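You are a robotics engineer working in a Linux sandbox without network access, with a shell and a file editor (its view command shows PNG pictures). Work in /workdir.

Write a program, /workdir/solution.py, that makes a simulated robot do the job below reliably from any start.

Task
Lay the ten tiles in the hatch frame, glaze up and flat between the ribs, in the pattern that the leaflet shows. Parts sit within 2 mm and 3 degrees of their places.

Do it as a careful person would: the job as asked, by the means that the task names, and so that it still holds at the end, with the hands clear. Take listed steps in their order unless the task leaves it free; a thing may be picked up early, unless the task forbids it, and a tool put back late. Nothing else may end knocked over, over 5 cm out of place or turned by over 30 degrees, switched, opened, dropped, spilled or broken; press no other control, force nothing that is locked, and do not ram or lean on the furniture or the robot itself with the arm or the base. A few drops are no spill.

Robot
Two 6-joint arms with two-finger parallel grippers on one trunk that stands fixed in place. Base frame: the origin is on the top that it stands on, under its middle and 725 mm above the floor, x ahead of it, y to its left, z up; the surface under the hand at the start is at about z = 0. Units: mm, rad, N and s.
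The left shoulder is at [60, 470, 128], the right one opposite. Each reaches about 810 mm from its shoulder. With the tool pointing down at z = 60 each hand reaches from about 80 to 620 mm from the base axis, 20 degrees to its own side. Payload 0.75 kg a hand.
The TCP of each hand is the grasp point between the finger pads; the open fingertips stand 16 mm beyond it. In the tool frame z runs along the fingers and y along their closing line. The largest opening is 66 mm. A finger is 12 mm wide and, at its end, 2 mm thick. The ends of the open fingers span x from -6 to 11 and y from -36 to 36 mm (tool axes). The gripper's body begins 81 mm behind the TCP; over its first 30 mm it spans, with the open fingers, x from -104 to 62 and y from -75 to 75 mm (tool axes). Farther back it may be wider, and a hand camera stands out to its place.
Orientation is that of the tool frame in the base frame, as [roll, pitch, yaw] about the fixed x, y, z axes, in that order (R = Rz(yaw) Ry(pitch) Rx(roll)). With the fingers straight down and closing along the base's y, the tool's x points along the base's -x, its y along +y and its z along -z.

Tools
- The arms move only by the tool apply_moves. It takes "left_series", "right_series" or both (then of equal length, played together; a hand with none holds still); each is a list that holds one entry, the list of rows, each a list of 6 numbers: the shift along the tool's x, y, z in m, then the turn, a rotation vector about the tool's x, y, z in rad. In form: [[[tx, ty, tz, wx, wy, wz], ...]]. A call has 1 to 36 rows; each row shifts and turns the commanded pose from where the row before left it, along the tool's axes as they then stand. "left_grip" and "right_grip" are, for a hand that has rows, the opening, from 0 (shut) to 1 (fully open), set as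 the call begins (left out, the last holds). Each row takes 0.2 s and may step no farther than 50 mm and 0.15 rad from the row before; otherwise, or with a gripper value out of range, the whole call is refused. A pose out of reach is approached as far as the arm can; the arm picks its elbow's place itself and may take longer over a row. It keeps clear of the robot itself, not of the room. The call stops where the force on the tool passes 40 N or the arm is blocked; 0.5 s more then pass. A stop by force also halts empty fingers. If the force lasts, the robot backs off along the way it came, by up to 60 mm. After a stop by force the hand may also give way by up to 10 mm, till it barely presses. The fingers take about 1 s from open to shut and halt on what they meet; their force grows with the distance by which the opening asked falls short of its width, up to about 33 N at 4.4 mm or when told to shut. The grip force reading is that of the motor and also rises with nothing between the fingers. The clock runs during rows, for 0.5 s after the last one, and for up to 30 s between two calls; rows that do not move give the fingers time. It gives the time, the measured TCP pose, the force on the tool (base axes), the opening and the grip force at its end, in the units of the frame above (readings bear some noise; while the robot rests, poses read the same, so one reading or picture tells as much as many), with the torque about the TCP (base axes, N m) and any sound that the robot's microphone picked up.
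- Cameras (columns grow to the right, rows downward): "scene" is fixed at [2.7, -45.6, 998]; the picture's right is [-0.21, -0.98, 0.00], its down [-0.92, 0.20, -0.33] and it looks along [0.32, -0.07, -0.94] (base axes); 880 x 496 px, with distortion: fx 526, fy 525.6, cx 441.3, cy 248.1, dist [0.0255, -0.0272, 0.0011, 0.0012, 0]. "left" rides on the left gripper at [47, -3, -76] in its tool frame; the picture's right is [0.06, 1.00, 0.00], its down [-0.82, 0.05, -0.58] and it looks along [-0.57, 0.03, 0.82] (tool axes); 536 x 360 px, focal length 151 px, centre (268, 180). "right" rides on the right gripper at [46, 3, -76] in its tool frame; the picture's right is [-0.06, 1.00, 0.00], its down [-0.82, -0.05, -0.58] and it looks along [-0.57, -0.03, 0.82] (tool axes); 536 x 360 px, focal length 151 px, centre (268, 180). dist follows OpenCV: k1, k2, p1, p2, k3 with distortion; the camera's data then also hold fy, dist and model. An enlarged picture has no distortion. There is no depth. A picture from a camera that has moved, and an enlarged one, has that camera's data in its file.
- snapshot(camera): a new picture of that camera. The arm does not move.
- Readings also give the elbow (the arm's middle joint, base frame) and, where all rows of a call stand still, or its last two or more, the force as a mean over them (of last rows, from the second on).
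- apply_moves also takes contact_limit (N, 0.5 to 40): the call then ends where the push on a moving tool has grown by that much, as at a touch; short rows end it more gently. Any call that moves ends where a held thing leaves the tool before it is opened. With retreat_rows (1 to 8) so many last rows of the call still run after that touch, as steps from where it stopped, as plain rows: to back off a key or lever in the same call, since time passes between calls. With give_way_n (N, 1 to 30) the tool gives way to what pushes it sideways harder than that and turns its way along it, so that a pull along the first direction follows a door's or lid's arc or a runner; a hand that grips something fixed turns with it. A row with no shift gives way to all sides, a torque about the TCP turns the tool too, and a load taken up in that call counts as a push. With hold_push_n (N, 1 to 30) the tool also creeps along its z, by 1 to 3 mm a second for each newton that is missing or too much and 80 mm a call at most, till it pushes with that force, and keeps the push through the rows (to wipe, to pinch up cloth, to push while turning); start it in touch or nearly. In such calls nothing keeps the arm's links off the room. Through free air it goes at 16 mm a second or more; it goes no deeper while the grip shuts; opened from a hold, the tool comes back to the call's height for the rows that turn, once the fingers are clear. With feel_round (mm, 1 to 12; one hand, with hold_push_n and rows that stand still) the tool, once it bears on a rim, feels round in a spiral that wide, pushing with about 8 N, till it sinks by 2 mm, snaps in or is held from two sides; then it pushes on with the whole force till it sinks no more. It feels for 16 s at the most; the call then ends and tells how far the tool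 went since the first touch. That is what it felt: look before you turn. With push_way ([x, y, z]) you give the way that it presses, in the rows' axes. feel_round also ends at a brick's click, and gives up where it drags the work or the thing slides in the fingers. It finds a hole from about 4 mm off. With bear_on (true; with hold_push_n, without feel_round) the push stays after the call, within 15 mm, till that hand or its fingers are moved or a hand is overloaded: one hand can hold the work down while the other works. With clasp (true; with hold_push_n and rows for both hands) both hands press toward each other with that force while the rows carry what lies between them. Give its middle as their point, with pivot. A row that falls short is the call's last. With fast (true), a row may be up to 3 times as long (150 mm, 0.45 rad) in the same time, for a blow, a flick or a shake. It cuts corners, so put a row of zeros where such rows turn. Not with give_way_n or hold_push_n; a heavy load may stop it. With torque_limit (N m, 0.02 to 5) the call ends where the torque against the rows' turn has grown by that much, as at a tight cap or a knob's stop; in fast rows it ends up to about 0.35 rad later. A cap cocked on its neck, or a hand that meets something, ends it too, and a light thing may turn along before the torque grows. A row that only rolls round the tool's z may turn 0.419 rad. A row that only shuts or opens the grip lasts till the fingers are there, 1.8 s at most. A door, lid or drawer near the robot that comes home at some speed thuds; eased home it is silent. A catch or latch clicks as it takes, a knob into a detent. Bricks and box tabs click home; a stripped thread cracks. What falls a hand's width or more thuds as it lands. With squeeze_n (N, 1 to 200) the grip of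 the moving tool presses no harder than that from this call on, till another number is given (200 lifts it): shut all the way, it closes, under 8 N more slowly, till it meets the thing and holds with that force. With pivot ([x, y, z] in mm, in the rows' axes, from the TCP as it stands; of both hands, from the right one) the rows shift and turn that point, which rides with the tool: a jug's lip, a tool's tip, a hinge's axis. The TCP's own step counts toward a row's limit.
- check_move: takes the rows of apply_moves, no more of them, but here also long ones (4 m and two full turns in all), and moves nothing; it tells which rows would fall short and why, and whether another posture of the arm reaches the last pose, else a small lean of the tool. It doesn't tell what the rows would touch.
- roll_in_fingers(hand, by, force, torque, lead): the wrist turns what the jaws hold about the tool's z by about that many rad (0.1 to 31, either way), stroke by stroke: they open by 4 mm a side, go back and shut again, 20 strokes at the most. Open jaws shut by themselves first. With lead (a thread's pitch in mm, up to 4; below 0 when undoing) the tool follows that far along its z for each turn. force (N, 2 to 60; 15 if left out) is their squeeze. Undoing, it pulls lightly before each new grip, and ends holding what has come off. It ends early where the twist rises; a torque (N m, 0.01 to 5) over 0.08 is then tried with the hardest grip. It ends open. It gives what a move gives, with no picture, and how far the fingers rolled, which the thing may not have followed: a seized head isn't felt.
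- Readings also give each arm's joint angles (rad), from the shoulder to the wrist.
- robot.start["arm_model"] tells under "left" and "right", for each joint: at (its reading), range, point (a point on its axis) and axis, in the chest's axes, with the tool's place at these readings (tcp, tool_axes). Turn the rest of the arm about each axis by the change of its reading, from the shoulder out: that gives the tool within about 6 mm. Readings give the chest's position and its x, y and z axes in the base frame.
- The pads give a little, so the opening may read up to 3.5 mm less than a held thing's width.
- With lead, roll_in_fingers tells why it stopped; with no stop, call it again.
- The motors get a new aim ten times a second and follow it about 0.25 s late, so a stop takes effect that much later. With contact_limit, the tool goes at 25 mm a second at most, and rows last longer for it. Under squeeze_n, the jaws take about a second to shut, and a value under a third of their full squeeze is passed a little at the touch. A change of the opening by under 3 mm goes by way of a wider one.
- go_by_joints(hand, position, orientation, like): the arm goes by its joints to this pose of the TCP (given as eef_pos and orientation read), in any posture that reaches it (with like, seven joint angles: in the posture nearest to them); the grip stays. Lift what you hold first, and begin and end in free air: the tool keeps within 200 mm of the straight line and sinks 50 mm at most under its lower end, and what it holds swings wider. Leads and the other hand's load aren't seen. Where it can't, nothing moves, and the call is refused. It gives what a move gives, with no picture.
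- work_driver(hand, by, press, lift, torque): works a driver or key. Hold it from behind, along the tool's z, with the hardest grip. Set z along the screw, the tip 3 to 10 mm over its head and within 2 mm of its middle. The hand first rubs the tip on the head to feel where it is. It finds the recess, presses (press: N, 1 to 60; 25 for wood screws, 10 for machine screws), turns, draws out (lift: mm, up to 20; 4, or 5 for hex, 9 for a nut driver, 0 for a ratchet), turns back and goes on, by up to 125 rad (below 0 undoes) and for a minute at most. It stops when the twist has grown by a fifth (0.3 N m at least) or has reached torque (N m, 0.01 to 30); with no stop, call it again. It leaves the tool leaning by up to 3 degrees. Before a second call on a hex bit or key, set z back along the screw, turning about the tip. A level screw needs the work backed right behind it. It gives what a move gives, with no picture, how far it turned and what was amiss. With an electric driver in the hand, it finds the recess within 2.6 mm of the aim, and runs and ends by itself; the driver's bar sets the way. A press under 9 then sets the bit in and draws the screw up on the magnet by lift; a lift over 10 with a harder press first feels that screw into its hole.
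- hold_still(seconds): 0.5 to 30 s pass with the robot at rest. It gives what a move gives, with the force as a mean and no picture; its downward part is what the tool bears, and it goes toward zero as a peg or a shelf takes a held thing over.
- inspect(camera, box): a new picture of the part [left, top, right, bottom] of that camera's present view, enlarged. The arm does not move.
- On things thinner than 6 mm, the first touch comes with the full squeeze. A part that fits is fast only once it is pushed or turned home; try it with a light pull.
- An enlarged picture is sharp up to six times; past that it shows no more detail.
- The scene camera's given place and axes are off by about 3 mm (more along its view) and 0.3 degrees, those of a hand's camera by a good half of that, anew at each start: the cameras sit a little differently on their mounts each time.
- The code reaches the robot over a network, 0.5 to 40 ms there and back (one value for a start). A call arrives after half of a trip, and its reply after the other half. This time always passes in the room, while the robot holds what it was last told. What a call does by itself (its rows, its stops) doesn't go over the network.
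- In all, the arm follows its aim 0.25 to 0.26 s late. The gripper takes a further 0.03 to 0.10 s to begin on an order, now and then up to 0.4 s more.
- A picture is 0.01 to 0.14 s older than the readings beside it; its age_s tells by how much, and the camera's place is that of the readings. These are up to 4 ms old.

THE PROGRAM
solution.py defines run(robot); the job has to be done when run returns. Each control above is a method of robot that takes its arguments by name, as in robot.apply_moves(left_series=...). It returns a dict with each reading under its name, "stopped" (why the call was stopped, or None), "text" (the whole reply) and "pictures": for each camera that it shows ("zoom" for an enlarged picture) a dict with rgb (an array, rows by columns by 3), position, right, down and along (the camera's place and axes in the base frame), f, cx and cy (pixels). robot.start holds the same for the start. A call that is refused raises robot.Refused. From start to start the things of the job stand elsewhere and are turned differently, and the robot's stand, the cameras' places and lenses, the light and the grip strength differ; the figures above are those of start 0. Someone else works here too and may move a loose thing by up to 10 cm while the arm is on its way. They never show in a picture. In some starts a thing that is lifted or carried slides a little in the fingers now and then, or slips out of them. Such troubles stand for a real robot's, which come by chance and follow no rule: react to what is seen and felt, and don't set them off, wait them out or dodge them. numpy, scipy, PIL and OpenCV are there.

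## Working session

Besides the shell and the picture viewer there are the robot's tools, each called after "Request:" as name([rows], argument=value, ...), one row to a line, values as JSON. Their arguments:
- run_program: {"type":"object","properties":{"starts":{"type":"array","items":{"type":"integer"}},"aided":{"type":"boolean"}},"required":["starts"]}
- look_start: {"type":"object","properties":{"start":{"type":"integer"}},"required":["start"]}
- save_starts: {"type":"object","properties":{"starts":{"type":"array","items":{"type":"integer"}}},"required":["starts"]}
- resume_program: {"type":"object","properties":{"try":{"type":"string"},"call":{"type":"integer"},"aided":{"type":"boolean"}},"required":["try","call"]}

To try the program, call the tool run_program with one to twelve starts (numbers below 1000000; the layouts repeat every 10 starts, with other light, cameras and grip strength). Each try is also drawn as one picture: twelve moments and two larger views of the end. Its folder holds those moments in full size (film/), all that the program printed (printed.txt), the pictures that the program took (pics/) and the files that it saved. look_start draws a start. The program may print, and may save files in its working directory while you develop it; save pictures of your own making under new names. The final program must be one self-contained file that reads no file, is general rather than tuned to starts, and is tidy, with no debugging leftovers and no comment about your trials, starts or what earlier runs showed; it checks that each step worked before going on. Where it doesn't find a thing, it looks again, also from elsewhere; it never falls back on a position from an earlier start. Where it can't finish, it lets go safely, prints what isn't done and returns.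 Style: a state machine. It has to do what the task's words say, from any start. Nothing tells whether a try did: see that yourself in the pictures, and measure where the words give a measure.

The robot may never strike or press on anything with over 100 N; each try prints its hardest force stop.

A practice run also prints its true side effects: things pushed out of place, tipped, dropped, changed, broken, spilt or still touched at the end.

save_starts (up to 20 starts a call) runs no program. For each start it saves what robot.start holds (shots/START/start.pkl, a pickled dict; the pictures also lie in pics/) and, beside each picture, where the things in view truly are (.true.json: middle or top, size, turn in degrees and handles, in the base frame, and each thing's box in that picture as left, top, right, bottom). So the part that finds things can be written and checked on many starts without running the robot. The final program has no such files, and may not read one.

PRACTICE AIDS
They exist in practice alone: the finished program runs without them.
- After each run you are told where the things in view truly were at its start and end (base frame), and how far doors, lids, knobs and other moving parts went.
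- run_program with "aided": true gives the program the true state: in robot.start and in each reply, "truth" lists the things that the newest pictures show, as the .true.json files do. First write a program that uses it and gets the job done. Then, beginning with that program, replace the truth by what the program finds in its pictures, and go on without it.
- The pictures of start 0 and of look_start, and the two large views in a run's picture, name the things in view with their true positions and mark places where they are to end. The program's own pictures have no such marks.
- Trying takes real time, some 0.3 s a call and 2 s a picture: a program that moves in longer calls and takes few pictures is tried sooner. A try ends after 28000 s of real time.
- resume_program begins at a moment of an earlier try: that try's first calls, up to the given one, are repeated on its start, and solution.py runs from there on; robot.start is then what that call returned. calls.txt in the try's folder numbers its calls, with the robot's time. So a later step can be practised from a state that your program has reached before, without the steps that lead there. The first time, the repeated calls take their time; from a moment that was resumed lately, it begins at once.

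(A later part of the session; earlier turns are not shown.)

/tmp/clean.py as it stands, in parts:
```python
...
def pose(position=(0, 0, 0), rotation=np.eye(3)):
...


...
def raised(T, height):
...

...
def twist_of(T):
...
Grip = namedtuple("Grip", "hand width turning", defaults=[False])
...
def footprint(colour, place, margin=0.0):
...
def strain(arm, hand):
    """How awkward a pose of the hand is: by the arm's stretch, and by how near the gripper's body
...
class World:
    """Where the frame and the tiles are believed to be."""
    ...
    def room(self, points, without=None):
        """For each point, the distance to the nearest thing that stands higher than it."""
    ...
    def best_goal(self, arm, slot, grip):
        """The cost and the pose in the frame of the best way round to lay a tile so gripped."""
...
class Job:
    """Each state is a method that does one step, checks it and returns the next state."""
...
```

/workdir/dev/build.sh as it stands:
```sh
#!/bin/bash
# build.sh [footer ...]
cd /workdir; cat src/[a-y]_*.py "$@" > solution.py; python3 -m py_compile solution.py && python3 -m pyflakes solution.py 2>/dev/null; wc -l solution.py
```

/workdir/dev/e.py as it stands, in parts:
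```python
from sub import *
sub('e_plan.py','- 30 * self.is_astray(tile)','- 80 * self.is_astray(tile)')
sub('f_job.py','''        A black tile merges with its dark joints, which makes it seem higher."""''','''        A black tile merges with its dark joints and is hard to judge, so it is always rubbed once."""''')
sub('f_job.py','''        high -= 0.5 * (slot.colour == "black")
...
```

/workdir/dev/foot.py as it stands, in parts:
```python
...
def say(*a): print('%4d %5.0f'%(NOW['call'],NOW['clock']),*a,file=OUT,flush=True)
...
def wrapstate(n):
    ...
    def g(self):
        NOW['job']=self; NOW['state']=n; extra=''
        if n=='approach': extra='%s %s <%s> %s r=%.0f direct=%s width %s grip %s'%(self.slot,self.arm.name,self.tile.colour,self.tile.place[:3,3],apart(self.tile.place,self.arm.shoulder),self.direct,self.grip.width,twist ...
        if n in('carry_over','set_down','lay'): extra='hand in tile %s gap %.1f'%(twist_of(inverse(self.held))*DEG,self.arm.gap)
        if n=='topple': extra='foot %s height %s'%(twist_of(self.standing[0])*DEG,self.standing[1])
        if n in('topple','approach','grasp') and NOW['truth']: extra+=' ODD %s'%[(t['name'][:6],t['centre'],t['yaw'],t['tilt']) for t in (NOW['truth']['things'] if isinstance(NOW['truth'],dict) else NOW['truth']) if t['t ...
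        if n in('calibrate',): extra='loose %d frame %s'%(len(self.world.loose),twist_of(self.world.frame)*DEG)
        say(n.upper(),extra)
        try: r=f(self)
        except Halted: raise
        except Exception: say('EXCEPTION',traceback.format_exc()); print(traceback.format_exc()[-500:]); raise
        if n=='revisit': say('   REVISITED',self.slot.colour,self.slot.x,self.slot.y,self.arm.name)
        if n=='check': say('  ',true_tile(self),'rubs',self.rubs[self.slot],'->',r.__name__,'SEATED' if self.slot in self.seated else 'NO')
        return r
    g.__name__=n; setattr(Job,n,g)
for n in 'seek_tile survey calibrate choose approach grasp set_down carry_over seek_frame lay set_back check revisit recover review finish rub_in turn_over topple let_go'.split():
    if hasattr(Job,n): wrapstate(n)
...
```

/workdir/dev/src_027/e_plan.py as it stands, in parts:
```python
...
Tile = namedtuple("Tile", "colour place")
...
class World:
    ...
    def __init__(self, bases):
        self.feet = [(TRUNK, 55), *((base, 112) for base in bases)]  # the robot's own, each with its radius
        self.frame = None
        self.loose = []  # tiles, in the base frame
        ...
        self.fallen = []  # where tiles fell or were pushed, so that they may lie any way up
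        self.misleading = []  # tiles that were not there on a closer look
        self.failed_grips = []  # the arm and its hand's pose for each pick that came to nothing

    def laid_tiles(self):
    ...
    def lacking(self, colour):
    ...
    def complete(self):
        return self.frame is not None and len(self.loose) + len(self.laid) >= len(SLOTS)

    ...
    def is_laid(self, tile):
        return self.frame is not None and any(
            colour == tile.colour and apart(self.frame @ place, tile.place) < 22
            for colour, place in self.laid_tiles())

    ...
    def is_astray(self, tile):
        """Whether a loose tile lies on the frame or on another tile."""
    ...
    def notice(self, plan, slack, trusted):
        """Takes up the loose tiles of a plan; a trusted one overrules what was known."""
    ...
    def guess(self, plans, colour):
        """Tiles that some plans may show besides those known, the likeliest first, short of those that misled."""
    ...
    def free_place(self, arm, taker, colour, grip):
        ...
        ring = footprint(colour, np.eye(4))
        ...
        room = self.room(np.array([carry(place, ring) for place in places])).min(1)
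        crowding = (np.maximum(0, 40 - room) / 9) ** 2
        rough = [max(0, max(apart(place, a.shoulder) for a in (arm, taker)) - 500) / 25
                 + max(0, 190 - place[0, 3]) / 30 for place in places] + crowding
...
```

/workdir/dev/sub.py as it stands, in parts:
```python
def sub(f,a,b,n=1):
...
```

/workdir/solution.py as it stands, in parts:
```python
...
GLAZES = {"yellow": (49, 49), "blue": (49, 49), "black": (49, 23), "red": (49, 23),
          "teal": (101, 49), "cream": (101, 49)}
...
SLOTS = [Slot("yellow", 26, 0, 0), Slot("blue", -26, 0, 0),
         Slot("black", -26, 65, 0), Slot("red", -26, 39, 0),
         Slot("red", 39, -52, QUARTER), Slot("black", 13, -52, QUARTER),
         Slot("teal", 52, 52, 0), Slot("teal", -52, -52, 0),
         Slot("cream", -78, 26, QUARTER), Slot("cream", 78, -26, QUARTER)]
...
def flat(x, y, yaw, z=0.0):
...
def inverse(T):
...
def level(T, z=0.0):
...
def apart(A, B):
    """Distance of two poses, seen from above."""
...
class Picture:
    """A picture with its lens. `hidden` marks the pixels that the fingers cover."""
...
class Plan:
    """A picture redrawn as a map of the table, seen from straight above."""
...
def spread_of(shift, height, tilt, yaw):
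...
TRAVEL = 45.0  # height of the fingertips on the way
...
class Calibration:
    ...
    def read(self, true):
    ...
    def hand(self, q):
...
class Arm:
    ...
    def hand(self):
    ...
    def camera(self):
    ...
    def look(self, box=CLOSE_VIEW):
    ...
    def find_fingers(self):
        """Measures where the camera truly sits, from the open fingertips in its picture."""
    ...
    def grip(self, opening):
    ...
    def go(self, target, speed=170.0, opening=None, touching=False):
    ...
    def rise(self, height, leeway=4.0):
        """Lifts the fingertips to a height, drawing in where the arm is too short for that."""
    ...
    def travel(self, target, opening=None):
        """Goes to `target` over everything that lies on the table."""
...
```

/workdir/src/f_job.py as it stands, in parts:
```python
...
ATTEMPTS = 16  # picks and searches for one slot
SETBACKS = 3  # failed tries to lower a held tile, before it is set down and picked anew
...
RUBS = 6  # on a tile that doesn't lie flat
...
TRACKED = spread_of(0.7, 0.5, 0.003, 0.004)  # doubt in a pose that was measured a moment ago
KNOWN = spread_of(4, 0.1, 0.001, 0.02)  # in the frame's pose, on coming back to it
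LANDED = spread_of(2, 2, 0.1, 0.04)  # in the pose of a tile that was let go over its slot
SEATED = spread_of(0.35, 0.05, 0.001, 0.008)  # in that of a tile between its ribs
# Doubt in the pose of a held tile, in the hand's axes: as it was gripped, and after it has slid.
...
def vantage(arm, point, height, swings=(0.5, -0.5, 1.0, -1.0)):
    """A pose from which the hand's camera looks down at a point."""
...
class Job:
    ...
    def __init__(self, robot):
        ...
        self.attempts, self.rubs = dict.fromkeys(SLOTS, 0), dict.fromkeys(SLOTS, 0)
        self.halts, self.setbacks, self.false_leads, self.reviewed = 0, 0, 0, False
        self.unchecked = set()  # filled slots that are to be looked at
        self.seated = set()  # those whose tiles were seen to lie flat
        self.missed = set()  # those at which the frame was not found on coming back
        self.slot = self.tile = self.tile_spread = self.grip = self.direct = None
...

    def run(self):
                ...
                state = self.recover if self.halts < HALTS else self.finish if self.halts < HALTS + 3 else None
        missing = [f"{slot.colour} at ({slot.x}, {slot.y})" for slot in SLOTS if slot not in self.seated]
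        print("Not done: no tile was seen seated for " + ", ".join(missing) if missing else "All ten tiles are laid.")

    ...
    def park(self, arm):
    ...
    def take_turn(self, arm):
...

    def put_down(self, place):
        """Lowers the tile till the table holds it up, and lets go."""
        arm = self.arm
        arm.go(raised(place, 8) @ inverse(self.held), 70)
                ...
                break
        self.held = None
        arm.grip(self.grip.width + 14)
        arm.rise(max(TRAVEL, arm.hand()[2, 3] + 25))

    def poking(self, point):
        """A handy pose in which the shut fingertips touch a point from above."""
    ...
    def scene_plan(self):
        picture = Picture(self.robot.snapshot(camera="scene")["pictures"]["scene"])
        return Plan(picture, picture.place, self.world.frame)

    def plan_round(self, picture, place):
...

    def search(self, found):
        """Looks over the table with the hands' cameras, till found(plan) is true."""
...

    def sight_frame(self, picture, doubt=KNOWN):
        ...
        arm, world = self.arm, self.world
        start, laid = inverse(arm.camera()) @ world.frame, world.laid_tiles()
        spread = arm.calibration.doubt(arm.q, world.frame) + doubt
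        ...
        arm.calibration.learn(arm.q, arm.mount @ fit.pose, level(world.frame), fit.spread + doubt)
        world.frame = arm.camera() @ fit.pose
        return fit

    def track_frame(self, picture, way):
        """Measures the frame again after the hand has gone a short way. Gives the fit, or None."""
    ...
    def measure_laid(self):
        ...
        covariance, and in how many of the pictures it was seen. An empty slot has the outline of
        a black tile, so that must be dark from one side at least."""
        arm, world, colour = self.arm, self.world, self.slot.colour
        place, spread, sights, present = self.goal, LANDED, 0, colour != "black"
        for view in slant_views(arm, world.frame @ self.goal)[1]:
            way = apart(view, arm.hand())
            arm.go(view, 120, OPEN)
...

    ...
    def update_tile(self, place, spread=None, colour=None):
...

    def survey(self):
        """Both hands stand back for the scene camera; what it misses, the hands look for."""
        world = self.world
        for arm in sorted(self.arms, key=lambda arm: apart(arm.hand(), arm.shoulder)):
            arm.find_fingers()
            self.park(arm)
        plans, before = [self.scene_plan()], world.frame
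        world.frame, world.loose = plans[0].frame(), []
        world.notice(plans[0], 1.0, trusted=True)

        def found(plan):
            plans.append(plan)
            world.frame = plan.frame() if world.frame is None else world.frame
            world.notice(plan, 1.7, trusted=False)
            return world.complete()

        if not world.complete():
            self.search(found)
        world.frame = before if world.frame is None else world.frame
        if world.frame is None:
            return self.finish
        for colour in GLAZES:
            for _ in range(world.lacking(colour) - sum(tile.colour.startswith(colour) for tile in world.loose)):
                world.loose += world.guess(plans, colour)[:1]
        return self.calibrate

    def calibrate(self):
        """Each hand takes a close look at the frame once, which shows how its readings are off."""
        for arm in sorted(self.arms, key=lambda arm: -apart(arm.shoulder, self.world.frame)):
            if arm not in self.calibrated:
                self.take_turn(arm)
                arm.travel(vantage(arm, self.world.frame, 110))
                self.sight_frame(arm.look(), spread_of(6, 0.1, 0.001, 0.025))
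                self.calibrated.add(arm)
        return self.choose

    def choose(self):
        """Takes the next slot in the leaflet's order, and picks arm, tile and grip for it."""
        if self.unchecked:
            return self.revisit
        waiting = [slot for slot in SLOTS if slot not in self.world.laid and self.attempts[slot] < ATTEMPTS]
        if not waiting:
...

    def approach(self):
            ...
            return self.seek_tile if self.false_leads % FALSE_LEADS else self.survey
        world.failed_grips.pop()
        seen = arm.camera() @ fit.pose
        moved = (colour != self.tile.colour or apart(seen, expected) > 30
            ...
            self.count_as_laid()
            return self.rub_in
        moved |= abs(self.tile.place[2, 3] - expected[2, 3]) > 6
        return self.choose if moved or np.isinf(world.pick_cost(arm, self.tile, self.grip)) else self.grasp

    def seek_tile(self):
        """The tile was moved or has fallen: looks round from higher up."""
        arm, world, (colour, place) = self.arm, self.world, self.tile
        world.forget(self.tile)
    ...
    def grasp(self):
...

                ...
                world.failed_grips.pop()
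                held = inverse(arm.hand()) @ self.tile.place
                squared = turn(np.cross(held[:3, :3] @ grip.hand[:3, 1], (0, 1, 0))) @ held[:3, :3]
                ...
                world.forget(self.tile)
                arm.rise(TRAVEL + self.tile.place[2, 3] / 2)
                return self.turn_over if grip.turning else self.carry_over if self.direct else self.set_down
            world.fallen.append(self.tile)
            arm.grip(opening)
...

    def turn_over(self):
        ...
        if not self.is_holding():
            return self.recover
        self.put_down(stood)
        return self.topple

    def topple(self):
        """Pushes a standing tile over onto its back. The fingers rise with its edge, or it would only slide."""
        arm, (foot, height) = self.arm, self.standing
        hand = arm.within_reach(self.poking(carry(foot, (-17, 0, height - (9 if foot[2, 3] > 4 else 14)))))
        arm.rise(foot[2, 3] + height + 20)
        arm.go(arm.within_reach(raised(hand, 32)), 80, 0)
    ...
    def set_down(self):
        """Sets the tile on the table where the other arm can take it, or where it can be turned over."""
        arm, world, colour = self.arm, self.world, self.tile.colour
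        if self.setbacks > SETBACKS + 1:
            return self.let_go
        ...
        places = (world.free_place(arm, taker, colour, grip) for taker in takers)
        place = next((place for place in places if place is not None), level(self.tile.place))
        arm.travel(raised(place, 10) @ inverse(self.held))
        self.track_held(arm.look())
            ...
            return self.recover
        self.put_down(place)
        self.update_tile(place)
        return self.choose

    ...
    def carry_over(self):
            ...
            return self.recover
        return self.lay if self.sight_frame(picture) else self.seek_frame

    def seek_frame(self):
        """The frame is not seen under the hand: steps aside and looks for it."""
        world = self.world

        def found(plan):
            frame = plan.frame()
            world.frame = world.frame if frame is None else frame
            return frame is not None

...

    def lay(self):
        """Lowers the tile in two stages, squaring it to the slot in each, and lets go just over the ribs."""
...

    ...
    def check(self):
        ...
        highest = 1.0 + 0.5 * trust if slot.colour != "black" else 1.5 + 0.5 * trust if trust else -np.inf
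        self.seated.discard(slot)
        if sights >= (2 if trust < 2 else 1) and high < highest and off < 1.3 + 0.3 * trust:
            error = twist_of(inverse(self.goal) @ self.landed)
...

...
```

```bash
cd /workdir && awk '$1>=56 && $1<=104' runs/028_start555553/log.txt | cut -c1-170; awk '$1>=58 && $1<=100' runs/028_start120450/log.txt | grep -v "tile \|settle" | cut -c1-200
```

```text
  57   134       drive r [-0.4 -0.1 40.1] miss [-0.   0.5 -0.1] at [165.2 -44.1  45. ] gap 47.8
  57   134 CARRY_OVER hand in tile [ -0.3  -0.    4.7  -0.3  -0.  180. ] gap 47.8
  58   137       drive r [ 102.7 -154.5    7.5] miss [ 1.3  0.2 -0.1] at [ 270.5 -198.7   53. ] gap 47.8
  59   137     tile 105/106 moved [ 0.1 -0.1  0.1 -0.  -0.   0.2]
  59   137     tile 105/106 moved [ 0.1 -0.1  0.1 -0.  -0.   0.2]
  59   137     frame 65/230 moved [ 1.  -1.8  0.6 -0.2  0.5 -0.1]
  59   137     frame 66/166 moved [-0.5 -2.  -3.6  0.1  1.9  0.4]
  59   137     frame 61/137 moved [-2.4 -1.9 -4.4  1.2  1.8  0.4]
  59   137     frame 66/155 moved [-1.5 -2.7 -2.6 -0.1  0.  -0.4]
  59   137 SEEK_FRAME 
  60   142       drive r [  30.2 -316.8   -3.7] miss [ 1.7 -0.   1.9] at [ 301.7 -517.2   51.6] gap 47.8
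  63   151       drive r [-66.8 594.6  19.8] miss [ 1.4 -0.7  1.6] at [234.   79.4  71.6] gap 47.8
  65   153       drive r [ 74.9 -29.9  -1.6] miss [-0.9 -0.2 -1.5] at [308.1  49.7  68.5] gap 47.8
  68   164       drive r [-72.4  29.8   1.7] miss [ -1.1  -1.2 -13.5] at [234.5  77.9  56.5] gap 47.8
  71   176       drive r [ -52.4 -211.8   12.4] miss [ 2.3 -1.   2. ] at [ 187.6 -135.5   72. ] gap 47.8
  73   178       drive r [179.6 -25.5  -1.6] miss [-0.9  1.1 -0.3] at [ 365.4 -159.3   69.7] gap 47.8
  76   191       drive r [  -2.8 -319.5   -0.2] miss [ 1.4 -0.7  0.9] at [ 364.3 -481.2   70.9] gap 47.8
  77   191 SET_BACK 
  77   191 CARRY_OVER hand in tile [ -0.4   0.1   4.6  -0.2  -0.  179.8] gap 47.8
  79   200       drive r [-93.2 288.6  -5.8] miss [ 0.8 -0.1  0.9] at [ 272.5 -191.8   65.9] gap 47.8
  80   200     tile 103/105 moved [ 0.3 -0.   0.1 -0.   0.   0.2]
  80   200     tile 103/105 moved [ 0.3 -0.   0.1 -0.1 -0.   0.2]
  80   200     frame 72/234 moved [-0.6 -2.6  0.4  0.3  0.1 -1. ]
  80   200     frame 76/167 moved [-5.2 -1.2 -0.8  0.5  2.6 -0.4]
  80   200     frame 68/153 moved [ 1.3 -3.2 -1.1  1.6  0.6 -1.8]
  80   200     frame 70/179 moved [-1.4 -1.7 -1.7 -1.   1.1 -0. ]
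  80   200 SEEK_FRAME 
  81   206       drive r [  28.3 -323.8  -16.5] miss [ 3.1 -0.5  4. ] at [ 303.2 -517.7   53.9] gap 47.8
  84   215       drive r [-68.3 595.1  17.5] miss [ 0.9 -0.2  2.5] at [233.4  79.9  72.5] gap 47.8
  86   216       drive r [ 75.4 -30.3  -2.5] miss [ 0.5 -0.3 -1.8] at [309.6  49.6  68.2] gap 47.8
  89   228       drive r [-73.8  29.9   2. ] miss [-1.2 -0.5 -9.8] at [234.4  78.6  60.2] gap 47.8
  90   228 SET_BACK 
  90   228 CARRY_OVER hand in tile [ -0.6   0.    4.6  -0.3  -0.1 179.9] gap 47.8
  91   234       drive r [  60.1 -184.1   16.1] miss [2.3 0.6 1.4] at [ 299.  -105.1   78.4] gap 47.8
  92   234     tile 104/105 moved [ 0.5 -0.   0.1 -0.   0.   0.2]
  92   234     tile 104/105 moved [ 0.5 -0.   0.1 -0.   0.   0.2]
  92   234     frame 216/219 moved [ 2.7 -4.6 -0.3 -0.3 -0.2  0.1]
  92   234 LAY hand in tile [ -0.8   0.    4.6  -0.4  -0.  179.9] gap 47.8
  93   237       drive r [-12.2 -16.4 -50.6] miss [-0.1  0.3  1.2] at [ 288.9 -121.3   29.1] gap 47.8
  94   237     tile 105/105 moved [ 0.5 -0.   0.1 -0.   0.1  0.2]
  94   237     tile 105/105 moved [ 0.5 -0.   0.1 -0.1  0.1  0.2]
  94   237     frame 219/223 moved [-0.5  0.2 -0.1 -0.2  0.3  0. ]
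  94   237    offset 0.57 16.2 16.7 [-0.2  0.5 16.4 -0.3  0.4  0.2]
  95   239       drive r [  0.7   0.  -12.2] miss [0.2 0.3 1.4] at [ 289.7 -120.9   18.3] gap 47.8
  96   239     tile 105/105 moved [ 0.5 -0.1  0.1 -0.   0.1  0.1]
  96   239     tile 105/105 moved [ 0.5 -0.1  0.1 -0.1  0.   0.1]
  96   239     frame 162/164 moved [-0.4  0.1  0.2 -0.  -0.1  0.1]
  96   239    offset 0.08 5.3 5.5 [ 0.  -0.   5.4 -0.1 -0.1  0.1]
  97   240 CHECK 
  98   242       drive r [-0.3  0.1 21.6] miss [0.9 0.6 0.9] at [ 290.5 -120.2   40.9] gap 55.9
  99   245       drive r [ 1.7 61.5  4.3] miss [0.7 0.4 1.2] at [292.6 -58.1  46.2] gap 66.0
 100   245     frame 246/259 moved [ 0.6  1.4 -0.5 -0.6  0.1  0.2]
 100   245     tile 104/104 moved [-0.2 -0.  -0.1 -0.   0.1 -0. ]
 101   247       drive r [ 45.5 -99.5  -1.4] miss [0.8 0.2 0.9] at [ 339.4 -157.9   45.9] gap 66.0
 102   247     frame 252/253 moved [ 0.6 -1.3  1.2  0.7 -0.1 -0.3]
 102   247     tile 109/111 moved [-0.1 -0.1 -0.2  0.1  0.2  0.1]
 102   247    verdict 2 0.3 -0.4 -0.1
 103   247    TRUE yellow tilt 0 z [8.0, 18.0] at [ 0.1 -0.8] rubs 0 -> choose SEATED
 103   247 CHOOSE 
 103   247 APPROACH Slot(colour='blue', x=-26, y=0, yaw=0) right <blue> [ 297.  -394.2    0. ] r=249 direct=True width 49 grip [ 0.  0.  5.  0.  0. 90.] ODD []
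 104   251       drive r [ -25.1 -221.     1.5] miss [2.3 0.5 1. ] at [ 317.1 -380.8   49. ] gap 66.0
  58   100    TRUE yellow tilt 0 z [8.0, 18.0] at [-0.3 -0.4] rubs 0 -> choose SEATED
  58   100 CHOOSE 
  58   100 APPROACH Slot(colour='blue', x=-26, y=0, yaw=0) right <blue> [ 219.6 -461.6    0. ] r=160 direct=True width 49 grip [  0.   0.   5.   0.   0. 180.] ODD []
  59   104       drive r [ -98.7 -224.7    5.5] miss [ 1.1 -0.3 -0.3] at [ 255.2 -453.    48. ] gap 66.1
  60   104 GRASP  ODD []
  61   107       drive r [-40.7  -3.3 -29.8] miss [-0.5  0.7  1.4] at [ 215.5 -455.6   20.2] gap 66.1
  63   108   TEXT right hand out of reach, approached as far as the arm can: row 1 (row 1: the arm would meet the robot's body; short by 5.0 mm and 0.017 rad)
  63   108 RECOVER 
  65   111       drive r [ 0.3 -1.  25. ] miss [ 0.7  0.1 -0.7] at [ 217.  -456.    44.3] gap 66.1
  66   112 SURVEY 
  67   113       drive r [37.   4.4 -0. ] miss [-1.2  0.3 -0.3] at [ 252.9 -452.4   43.9] gap 66.1
  68   116       drive r [ 45.3 -64.5 176.2] miss [-0.1 -0.1  3.6] at [ 299.9 -517.2  223.6] gap 66.1
  69   117       drive l [1.7 2.  1. ] miss [1.4 1.2 0.4] at [301.4 518.  220.4] gap 63.2
  70   117 CALIBRATE loose 9 frame [ 295.1 -191.2    0.     0.     0.   -88. ]
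  70   117 CHOOSE 
  70   117 APPROACH Slot(colour='blue', x=-26, y=0, yaw=0) right <blue> [ 219.7 -461.5    0. ] r=160 direct=True width 49 grip [ 0.  0.  5.  0.  0. 90.] ODD []
  71   120       drive r [ -44.    64.3 -175.8] miss [-1.6  0.6 -0.1] at [ 252.6 -451.9   47.8] gap 66.1
  72   120 GRASP  ODD []
  73   122       drive r [-36.6  -4.3 -28.8] miss [ 0.8  0.7 -0.6] at [ 217.  -455.8   18.4] gap 66.1
  75   124       drive r [ -0.5   0.3 -12.6] miss [ 0.3 -0.1  4.1] at [ 216.8 -455.9    9.9] gap 66.1
  77   125       drive r [ 0.1 -0.5 -4. ] miss [-1.6 -0.2  2.4] at [ 215.3 -456.5    8.2] gap 66.1
  78   126       drive r [ 1.6  0.1 -2.4] miss [-0.6 -0.2  2.6] at [ 216.3 -456.6    8.4] gap 66.1
  79   127       drive r [ 0.6  0.2 -2.6] miss [-0.1 -0.3  2.6] at [ 216.9 -456.7    8.4] gap 66.1
  80   128       drive r [ 0.1  0.3 -2.6] miss [-0.9 -0.6  2.2] at [ 216.1 -457.     8. ] gap 66.1
  82   130       drive r [ 0.6  0.7 -2.2] miss [-0.4 -0.6  2.3] at [ 216.3 -457.     8.1] gap 66.1
  83   131       drive r [ 0.3  0.7 -2.3] miss [-0.6 -0.4  2.3] at [ 216.1 -456.7    8.2] gap 66.1
  83   131      BLOCKED [ 0.6  0.5 -2.1  0.8 -1.2 -0.3] -> [ 0.6  0.2 -2.3  0.5 -1.  -0.2]
  84   132       drive r [ 0.5 -1.5 36.9] miss [2.3 0.9 3.4] at [ 218.3 -455.8   48.4] gap 66.1
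  84   132 CHOOSE 
  84   132 APPROACH Slot(colour='blue', x=-26, y=0, yaw=0) right <blue> [ 216.7 -456.5    0.9] r=157 direct=False width 49 grip [  0.    0.    5.   13.5 -13.5  89.3] ODD []
  85   134       drive r [35.5  4.2 -0. ] miss [ 1.5 -0.6  3.4] at [ 255.7 -453.1   51.9] gap 66.1
  86   136       drive r [-1.9  6.5 -4.6] miss [0.7 0.5 3.1] at [ 254.1 -446.    50.5] gap 66.1
  87   136 GRASP  ODD []
  88   138       drive r [-36.7 -12.  -29.6] miss [-1.8 -0.5  1. ] at [ 214.5 -456.8   19.9] gap 66.1
  90   139       drive r [ 2.3  1.3 -1. ] miss [-1.4 -0.5  1. ] at [ 215.5 -456.1   20. ] gap 66.1
  91   140       drive r [ 1.3  0.5 -0.5] miss [-0.7 -0.4  0.7] at [ 216.2 -456.    20.2] gap 66.1
  93   142       drive r [  0.6   0.6 -15. ] miss [-0.4 -0.   0.5] at [ 216.5 -455.8    5.8] gap 66.1
  96   146       drive r [ 0.5 -0.9 39.3] miss [3.8 0.7 1.3] at [ 220.7 -455.2   46.5] gap 48.1
  97   148       drive r [33.1  3.8 -0. ] miss [1.  0.1 1.8] at [ 255.  -452.    48.3] gap 48.1
  98   153       drive r [-61.1 490.   -3.9] miss [-0.5 -0.2  0.2] at [191.2  35.8  52.5] gap 48.1
  99   155       drive r [-30.9  -6.   -0.1] miss [-1.   0.5 -0.2] at [159.   30.5  52.1] gap 48.1
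```

```bash
cd /workdir && cat dev/sub.py && python3 - <<'E'
import sys; sys.path.insert(0,'dev')
from sub import *
J='f_job.py'
sub(J,'''KNOWN = spread_of(4, 0.1, 0.001, 0.02)  # in the frame's pose, on coming back to it
''','''# In the frame's pose: on coming back to it, as the scene camera saw it, and as a hand's camera saw it from afar.
KNOWN, OVERLOOKED, GLIMPSED = (spread_of(shift, 0.1, 0.001, yaw) for shift, yaw in ((4, 0.02), (6, 0.025), (14, 0.05)))
''')
sub(J,'''        self.halts, self.setbacks, self.false_leads, self.reviewed = 0, 0, 0, False
''','''        self.halts, self.setbacks, self.false_leads, self.reviewed = 0, 0, 0, False
        self.overview = None  # the scene camera's picture of the last survey
        self.frame_doubt, self.frame_lost = KNOWN, False
''')
sub(J,'''        missing = [f"{slot.colour} at ({slot.x}, {slot.y})" for slot in SLOTS if slot not in self.seated]
''','''        done = self.seated - self.unchecked
        missing = [f"{slot.colour} at ({slot.x}, {slot.y})" for slot in SLOTS if slot not in done]
''')
sub(J,'''    def put_down(self, place):
        """Lowers the tile till the table holds it up, and lets go."""
''','''    def touch_down(self, place):
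        """Lowers the tile till something holds it up. Gives how far above `place` that is."""
''')
sub(J,'''                break
        self.held = None
        arm.grip(self.grip.width + 14)
        arm.rise(max(TRAVEL, arm.hand()[2, 3] + 25))
''','''                break
        return (arm.hand() @ self.held - place)[2, 3]

    def release(self):
        self.held = None
        self.arm.grip(self.grip.width + 14)
        self.arm.rise(max(TRAVEL, self.arm.hand()[2, 3] + 25))
''')
sub(J,'''        picture = Picture(self.robot.snapshot(camera="scene")["pictures"]["scene"])
        return Plan(picture, picture.place, self.world.frame)
''','''        self.overview = Picture(self.robot.snapshot(camera="scene")["pictures"]["scene"])
        return Plan(self.overview, self.overview.place, self.world.frame)
''')
sub(J,"the scene camera's picture of the last survey","the scene camera's last picture")
s=open('src/'+J).read()
a=s.index('    def search(self, found):'); b=s.index('        start, laid = inverse(arm.camera()) @ world.frame, world.laid_tiles()')
s=s[:a]+'''    def hand_plans(self):
        """Looks over the table with the hands' cameras, one view at a time."""
        for x, y in ((380, 450), (400, 170), (220, 130), (220, -130), (400, -170), (380, -450)):
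            self.take_turn(self.arms[y < 0])
            self.arm.travel(vantage(self.arm, flat(x, y, 0), 170))
            self.arm.find_fingers()
            yield Plan(self.arm.look(None), self.arm.camera(), self.world.frame)

    def spot_frame(self, plan, doubt):
        """Takes the frame's pose from a plan; False if that doesn't show it."""
        frame = plan.frame()
        if frame is not None:
            self.world.frame, self.frame_doubt = frame, doubt
        return frame is not None

    def sight_frame(self, picture):
        """Measures the frame where it is known roughly, and learns the arm's errors from it.
        Gives the fit, or None."""
        arm, world, doubt = self.arm, self.world, self.frame_doubt
'''+s[b:]
a=s.index('    def survey(self):'); b=s.index('    def choose(self):')
s=s[:a]+'''    def survey(self):
        """Both hands stand back for the scene camera; where it misses the frame, the hands look for it."""
        for arm in sorted(self.arms, key=lambda arm: apart(arm.hand(), arm.shoulder)):
            arm.find_fingers()
            self.park(arm)
        if not self.spot_frame(self.scene_plan(), OVERLOOKED):
            for plan in self.hand_plans():
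                if self.spot_frame(plan, GLIMPSED):
                    break
        self.frame_lost = False
        return self.finish if self.world.frame is None else self.calibrate

    def calibrate(self):
        """Each hand takes a close look at the frame once, which shows how its readings are off.
        So does one hand whenever the frame was only glimpsed."""
        for arm in sorted(self.arms, key=lambda arm: -apart(arm.shoulder, self.world.frame)):
            if arm not in self.calibrated or self.frame_doubt is GLIMPSED:
                self.take_turn(arm)
                arm.travel(vantage(arm, self.world.frame, 110))
                self.sight_frame(arm.look())
                self.calibrated.add(arm)
        return self.list_tiles

    def list_tiles(self):
        """Finds the loose tiles; what the scene camera missed, the hands look for."""
        world, views = self.world, self.hand_plans()
        plans, world.loose = [Plan(self.overview, self.overview.place, world.frame)], []
        world.notice(plans[0], 1.0, trusted=True)
        while not world.complete() and (plan := next(views, None)):
            plans.append(plan)
            world.notice(plan, 1.7, trusted=False)
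        for colour in GLAZES:
            for _ in range(world.lacking(colour) - sum(tile.colour.startswith(colour) for tile in world.loose)):
                world.loose += world.guess(plans, colour)[:1]
        return self.choose

'''+s[b:]
a=s.index('    def seek_frame(self):'); b=s.index('    def lay(self):')
s=s[:a]+'''    def seek_frame(self):
        """The frame is not seen under the hand: steps aside, so that the scene camera can look for it."""
        self.park(self.arm)
        self.spot_frame(self.scene_plan(), OVERLOOKED)
        return self.set_back

'''+s[b:]
open('src/'+J,'w').write(s)
sub(J,'''        world.frame = arm.camera() @ fit.pose
        return fit

    def track_frame''','''        world.frame, self.frame_doubt = arm.camera() @ fit.pose, KNOWN
        return fit

    def track_frame''')
sub(J,'''        if self.unchecked:
            return self.revisit
''','''        if self.frame_lost:
            return self.survey
        if self.unchecked:
            return self.revisit
''')
sub(J,'''        return self.lay if self.sight_frame(picture) else self.seek_frame
''','''        self.frame_lost = not self.sight_frame(picture)
        return self.seek_frame if self.frame_lost else self.lay
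''')
sub(J,'''                world.failed_grips.pop()
                held = inverse''','''                held = inverse''')
sub(J,'''                arm.rise(TRAVEL + self.tile.place[2, 3] / 2)
''','''                arm.rise(TRAVEL + self.tile.place[2, 3] / 2)
                world.failed_grips.pop()
''')
sub(J,'''        self.put_down(stood)
''','''        self.touch_down(stood)
        self.release()
''')
sub(J,'''        """Sets the tile on the table where the other arm can take it, or where it can be turned over."""
''','''        """Sets the tile on the table where the other arm can take it, or where it can be turned over.
        While the frame is lost, the only place known to be free is the one that the tile came from."""
''')
sub(J,'''        place = next((place for place in places if place is not None), level(self.tile.place))
''','''        place = next((place for place in places if place is not None), None)
        if place is None or self.frame_lost and self.setbacks <= SETBACKS and not world.is_astray(self.tile):
            place = level(self.tile.place)
''')
sub(J,'''            return self.recover
        self.put_down(place)
        self.update_tile(place)
''','''            return self.recover
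        if self.touch_down(place) > 4 and self.setbacks <= SETBACKS:  # something unseen lies there
            world.obstacles.append(place)
            self.setbacks += 1
            arm.rise(TRAVEL)
            return self.set_down
        self.release()
        self.update_tile(place)
''')
sub(J,'''        self.put_down(place)
        self.update_tile(place)
''','''        self.touch_down(place)
        self.release()
        self.update_tile(place)
''')
sub(J,'''        a black tile, so that must be dark from one side at least."""
        arm, world, colour = self.arm, self.world, self.slot.colour
        place, spread, sights, present = self.goal, LANDED, 0, colour != "black"
''','''        a black tile, so that must be dark from one side at least."""
        arm, world, colour = self.arm, self.world, self.slot.colour
        place, spread = self.goal, SETTLED if self.slot in self.seated else LANDED
        sights, present = 0, colour != "black"
''')
sub(J,'''SEATED = spread_of(0.35''','''SETTLED = LANDED / 4  # in that of a tile that was seen to lie flat a while ago
SEATED = spread_of(0.35''')
sub(J,'''        self.seated.discard(slot)
        if sights >=''','''        if sights >=''')
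sub(J,'''            return self.rub_in
        elif self.rubs[slot] < RUBS and self.attempts[slot] < ATTEMPTS:
            world.loose.append(Tile(slot.colour, world.frame @ world.laid.pop(slot)))
            world.fallen.append(world.loose[-1])
''','''            return self.rub_in
        else:
            self.seated.discard(slot)
            if self.rubs[slot] < RUBS and self.attempts[slot] < ATTEMPTS:
                world.loose.append(Tile(slot.colour, world.frame @ world.laid.pop(slot)))
                world.fallen.append(world.loose[-1])
''')
P='e_plan.py'
sub(P,'''        self.misleading = []''','''        self.obstacles = []  # where a tile that was being set down met something
        self.misleading = []''')
sub(P,'''        crowding = (np.maximum(0, 40 - room) / 9) ** 2
''','''        bumps = np.array([sum(apart(place, other) < 65 for other in self.obstacles) for place in places])
        crowding = (np.maximum(0, 40 - room) / 9) ** 2 + 15 * bumps
''')
sub(P,'''        return self.frame is not None and len(self.loose) + len(self.laid) >= len(SLOTS)''','''        return len(self.loose) + len(self.laid) >= len(SLOTS)''')
sub(P,'''        return self.frame is not None and any(
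            colour == tile.colour and apart(self.frame @ place, tile.place) < 22
            for colour, place in self.laid_tiles())''','''        return any(colour == tile.colour and apart(self.frame @ place, tile.place) < 22
                   for colour, place in self.laid_tiles())''')
E
dev/build.sh; awk 'length>120' solution.py; grep -n "put_down\|self.search\|KNOWN" solution.py; python3 --version; cat dev/exp_trunk.py | head -40
```

```text
def sub(f,a,b,n=1):
    f='/workdir/src/'+f; s=open(f).read(); assert s.count(a)>=1,(f,a); assert n==0 or s.count(a)==n,(f,a,s.count(a)); open(f,'w').write(s.replace(a,b))
def between(f,a,b,new):
    f='/workdir/src/'+f; s=open(f).read(); assert s.count(a)==1,(a,s.count(a)); i=s.index(a); j=s.index(b,i); open(f,'w').write(s[:i]+new+s[j:])
1984 solution.py
1342:KNOWN, OVERLOOKED, GLIMPSED = (spread_of(shift, 0.1, 0.001, yaw) for shift, yaw in ((4, 0.02), (6, 0.025), (14, 0.05)))
1399:        self.frame_doubt, self.frame_lost = KNOWN, False
1502:        world.frame, self.frame_doubt = arm.camera() @ fit.pose, KNOWN
Python 3.13.15

# ======== development: puts tiles by the trunk on purpose
TODO=set(SLOTS); RNG=np.random.default_rng(int(time.time())); SP={'near':False}
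_choose=Job.choose
def choose(self):
    r=_choose(self)
    if r.__name__=='approach' and self.slot in TODO: self.direct=False
    return r
choose.__name__='choose'; Job.choose=choose
_free=World.free_place
def free_place(w,arm,taker,colour,grip):
    slot=NOW['job'].slot
    if slot in TODO:
        TODO.discard(slot); found=[]
        for k in range(60):
            b,yaw=RNG.uniform(-1,1),RNG.uniform(-np.pi,np.pi)
            for r in range(60,150,3):
                P=flat(r*np.cos(b),r*np.sin(b),yaw); q=arm.joints(P@grip.hand); F=footprint(colour,P)
                if q is None or abs(q[5])>arm.chain.limits[5,1]-.3: break
                if trunk_room(P@grip.hand,arm.chain.forward(q)[0])>8 and np.linalg.norm(F[:,:2],axis=1).min()>55:
                    if w.room(F).min()>12: found.append((r,P))
                    break
            if len(found)>=4: break
        if found:
            r,P=min(found,key=lambda f:f[0]); say('SPOIL',r); SP['near']=True; return P
    return _free(w,arm,taker,colour,grip)
World.free_place=free_place
_down=Job.set_down
def set_down(self):
    r=_down(self)
    if SP['near'] and r.__name__=='choose' and RNG.random()<.6:
        self.update_tile(kept_off(self.tile.place,TRUNK,apart(self.tile.place,TRUNK)+RNG.uniform(40,90))@flat(0,0,RNG.uniform(-.5,.5)))
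    SP['near']=False
    return r
set_down.__name__='set_down'; Job.set_down=set_down
```

```bash
cd /workdir && sed -i "s/for n in 'seek_tile survey calibrate choose/for n in 'list_tiles seek_tile survey calibrate choose/; s/if n in('calibrate',): extra=/if n in('calibrate','list_tiles'): extra=/" dev/foot.py && python3 - <<'E'
s=open('/workdir/dev/foot.py').read()
s=s.replace("""        if n=='revisit': say(""","""        if n=='list_tiles':
            T=NOW['truth']; T=(T['things'] if isinstance(T,dict) else T) or []
            say('   LISTED',[(t.colour,*np.round(t.place[:2,3]).astype(int).tolist()) for t in self.world.loose])
        if n=='revisit': say(""")
open('/workdir/dev/foot.py','w').write(s)
E
cat > dev/exp_frame.py <<'E'

# ======== development: spoils the frame's believed pose, blinds the scene camera to it, and sets tiles down on others
RNG=np.random.default_rng(int(time.time())); SP={'blind':False}
TODO={SLOTS[k] for k in (RNG.integers(0,3),RNG.integers(6,10))}; BUMP=[1]
_carry=Job.carry_over
def carry_over(self):
    if self.slot in TODO:
        TODO.discard(self.slot); w=self.world
        for k in range(30):
            a=RNG.uniform(-np.pi,np.pi); F=pose(RNG.uniform(50,100)*np.r_[np.cos(a),np.sin(a),0])@w.frame@flat(0,0,RNG.uniform(-.2,.2)); keep=w.frame; w.frame=F
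            if w.best_goal(self.arm,self.slot,Grip(inverse(self.held),self.grip.width))[0]<6: break
            w.frame=keep
        SP['blind']=RNG.random()<.8; say('SPOIL frame',apart(w.frame,keep),SP)
    return _carry(self)
carry_over.__name__='carry_over'; Job.carry_over=carry_over
_spot=Job.spot_frame
def spot_frame(self,plan,doubt):
    r=False if SP['blind'] and doubt is OVERLOOKED else _spot(self,plan,doubt); say('    spot',doubt[0,0],r,twist_of(self.world.frame)*DEG if r else ''); return r
Job.spot_frame=spot_frame
_free=World.free_place
def free_place(w,arm,taker,colour,grip):
    P=_free(w,arm,taker,colour,grip)
    if BUMP and P is not None and w.loose and len(w.laid)>2:
        t=min(w.loose,key=lambda t:apart(t.place,P))
        if apart(t.place,P)<230:
            for d in np.arange(0,1,.03):
                Q=pose(d*(t.place-P)[:3,3])@P
                if w.room(footprint(colour,Q,-7)).min()==0: break
            if strain(arm,raised(Q@grip.hand,20))<8: BUMP.pop(); say('SPOIL bump',t.colour); return Q
    return P
World.free_place=free_place
E
dev/build.sh dev/foot.py dev/exp_frame.py
```

```text
2109 solution.py
```

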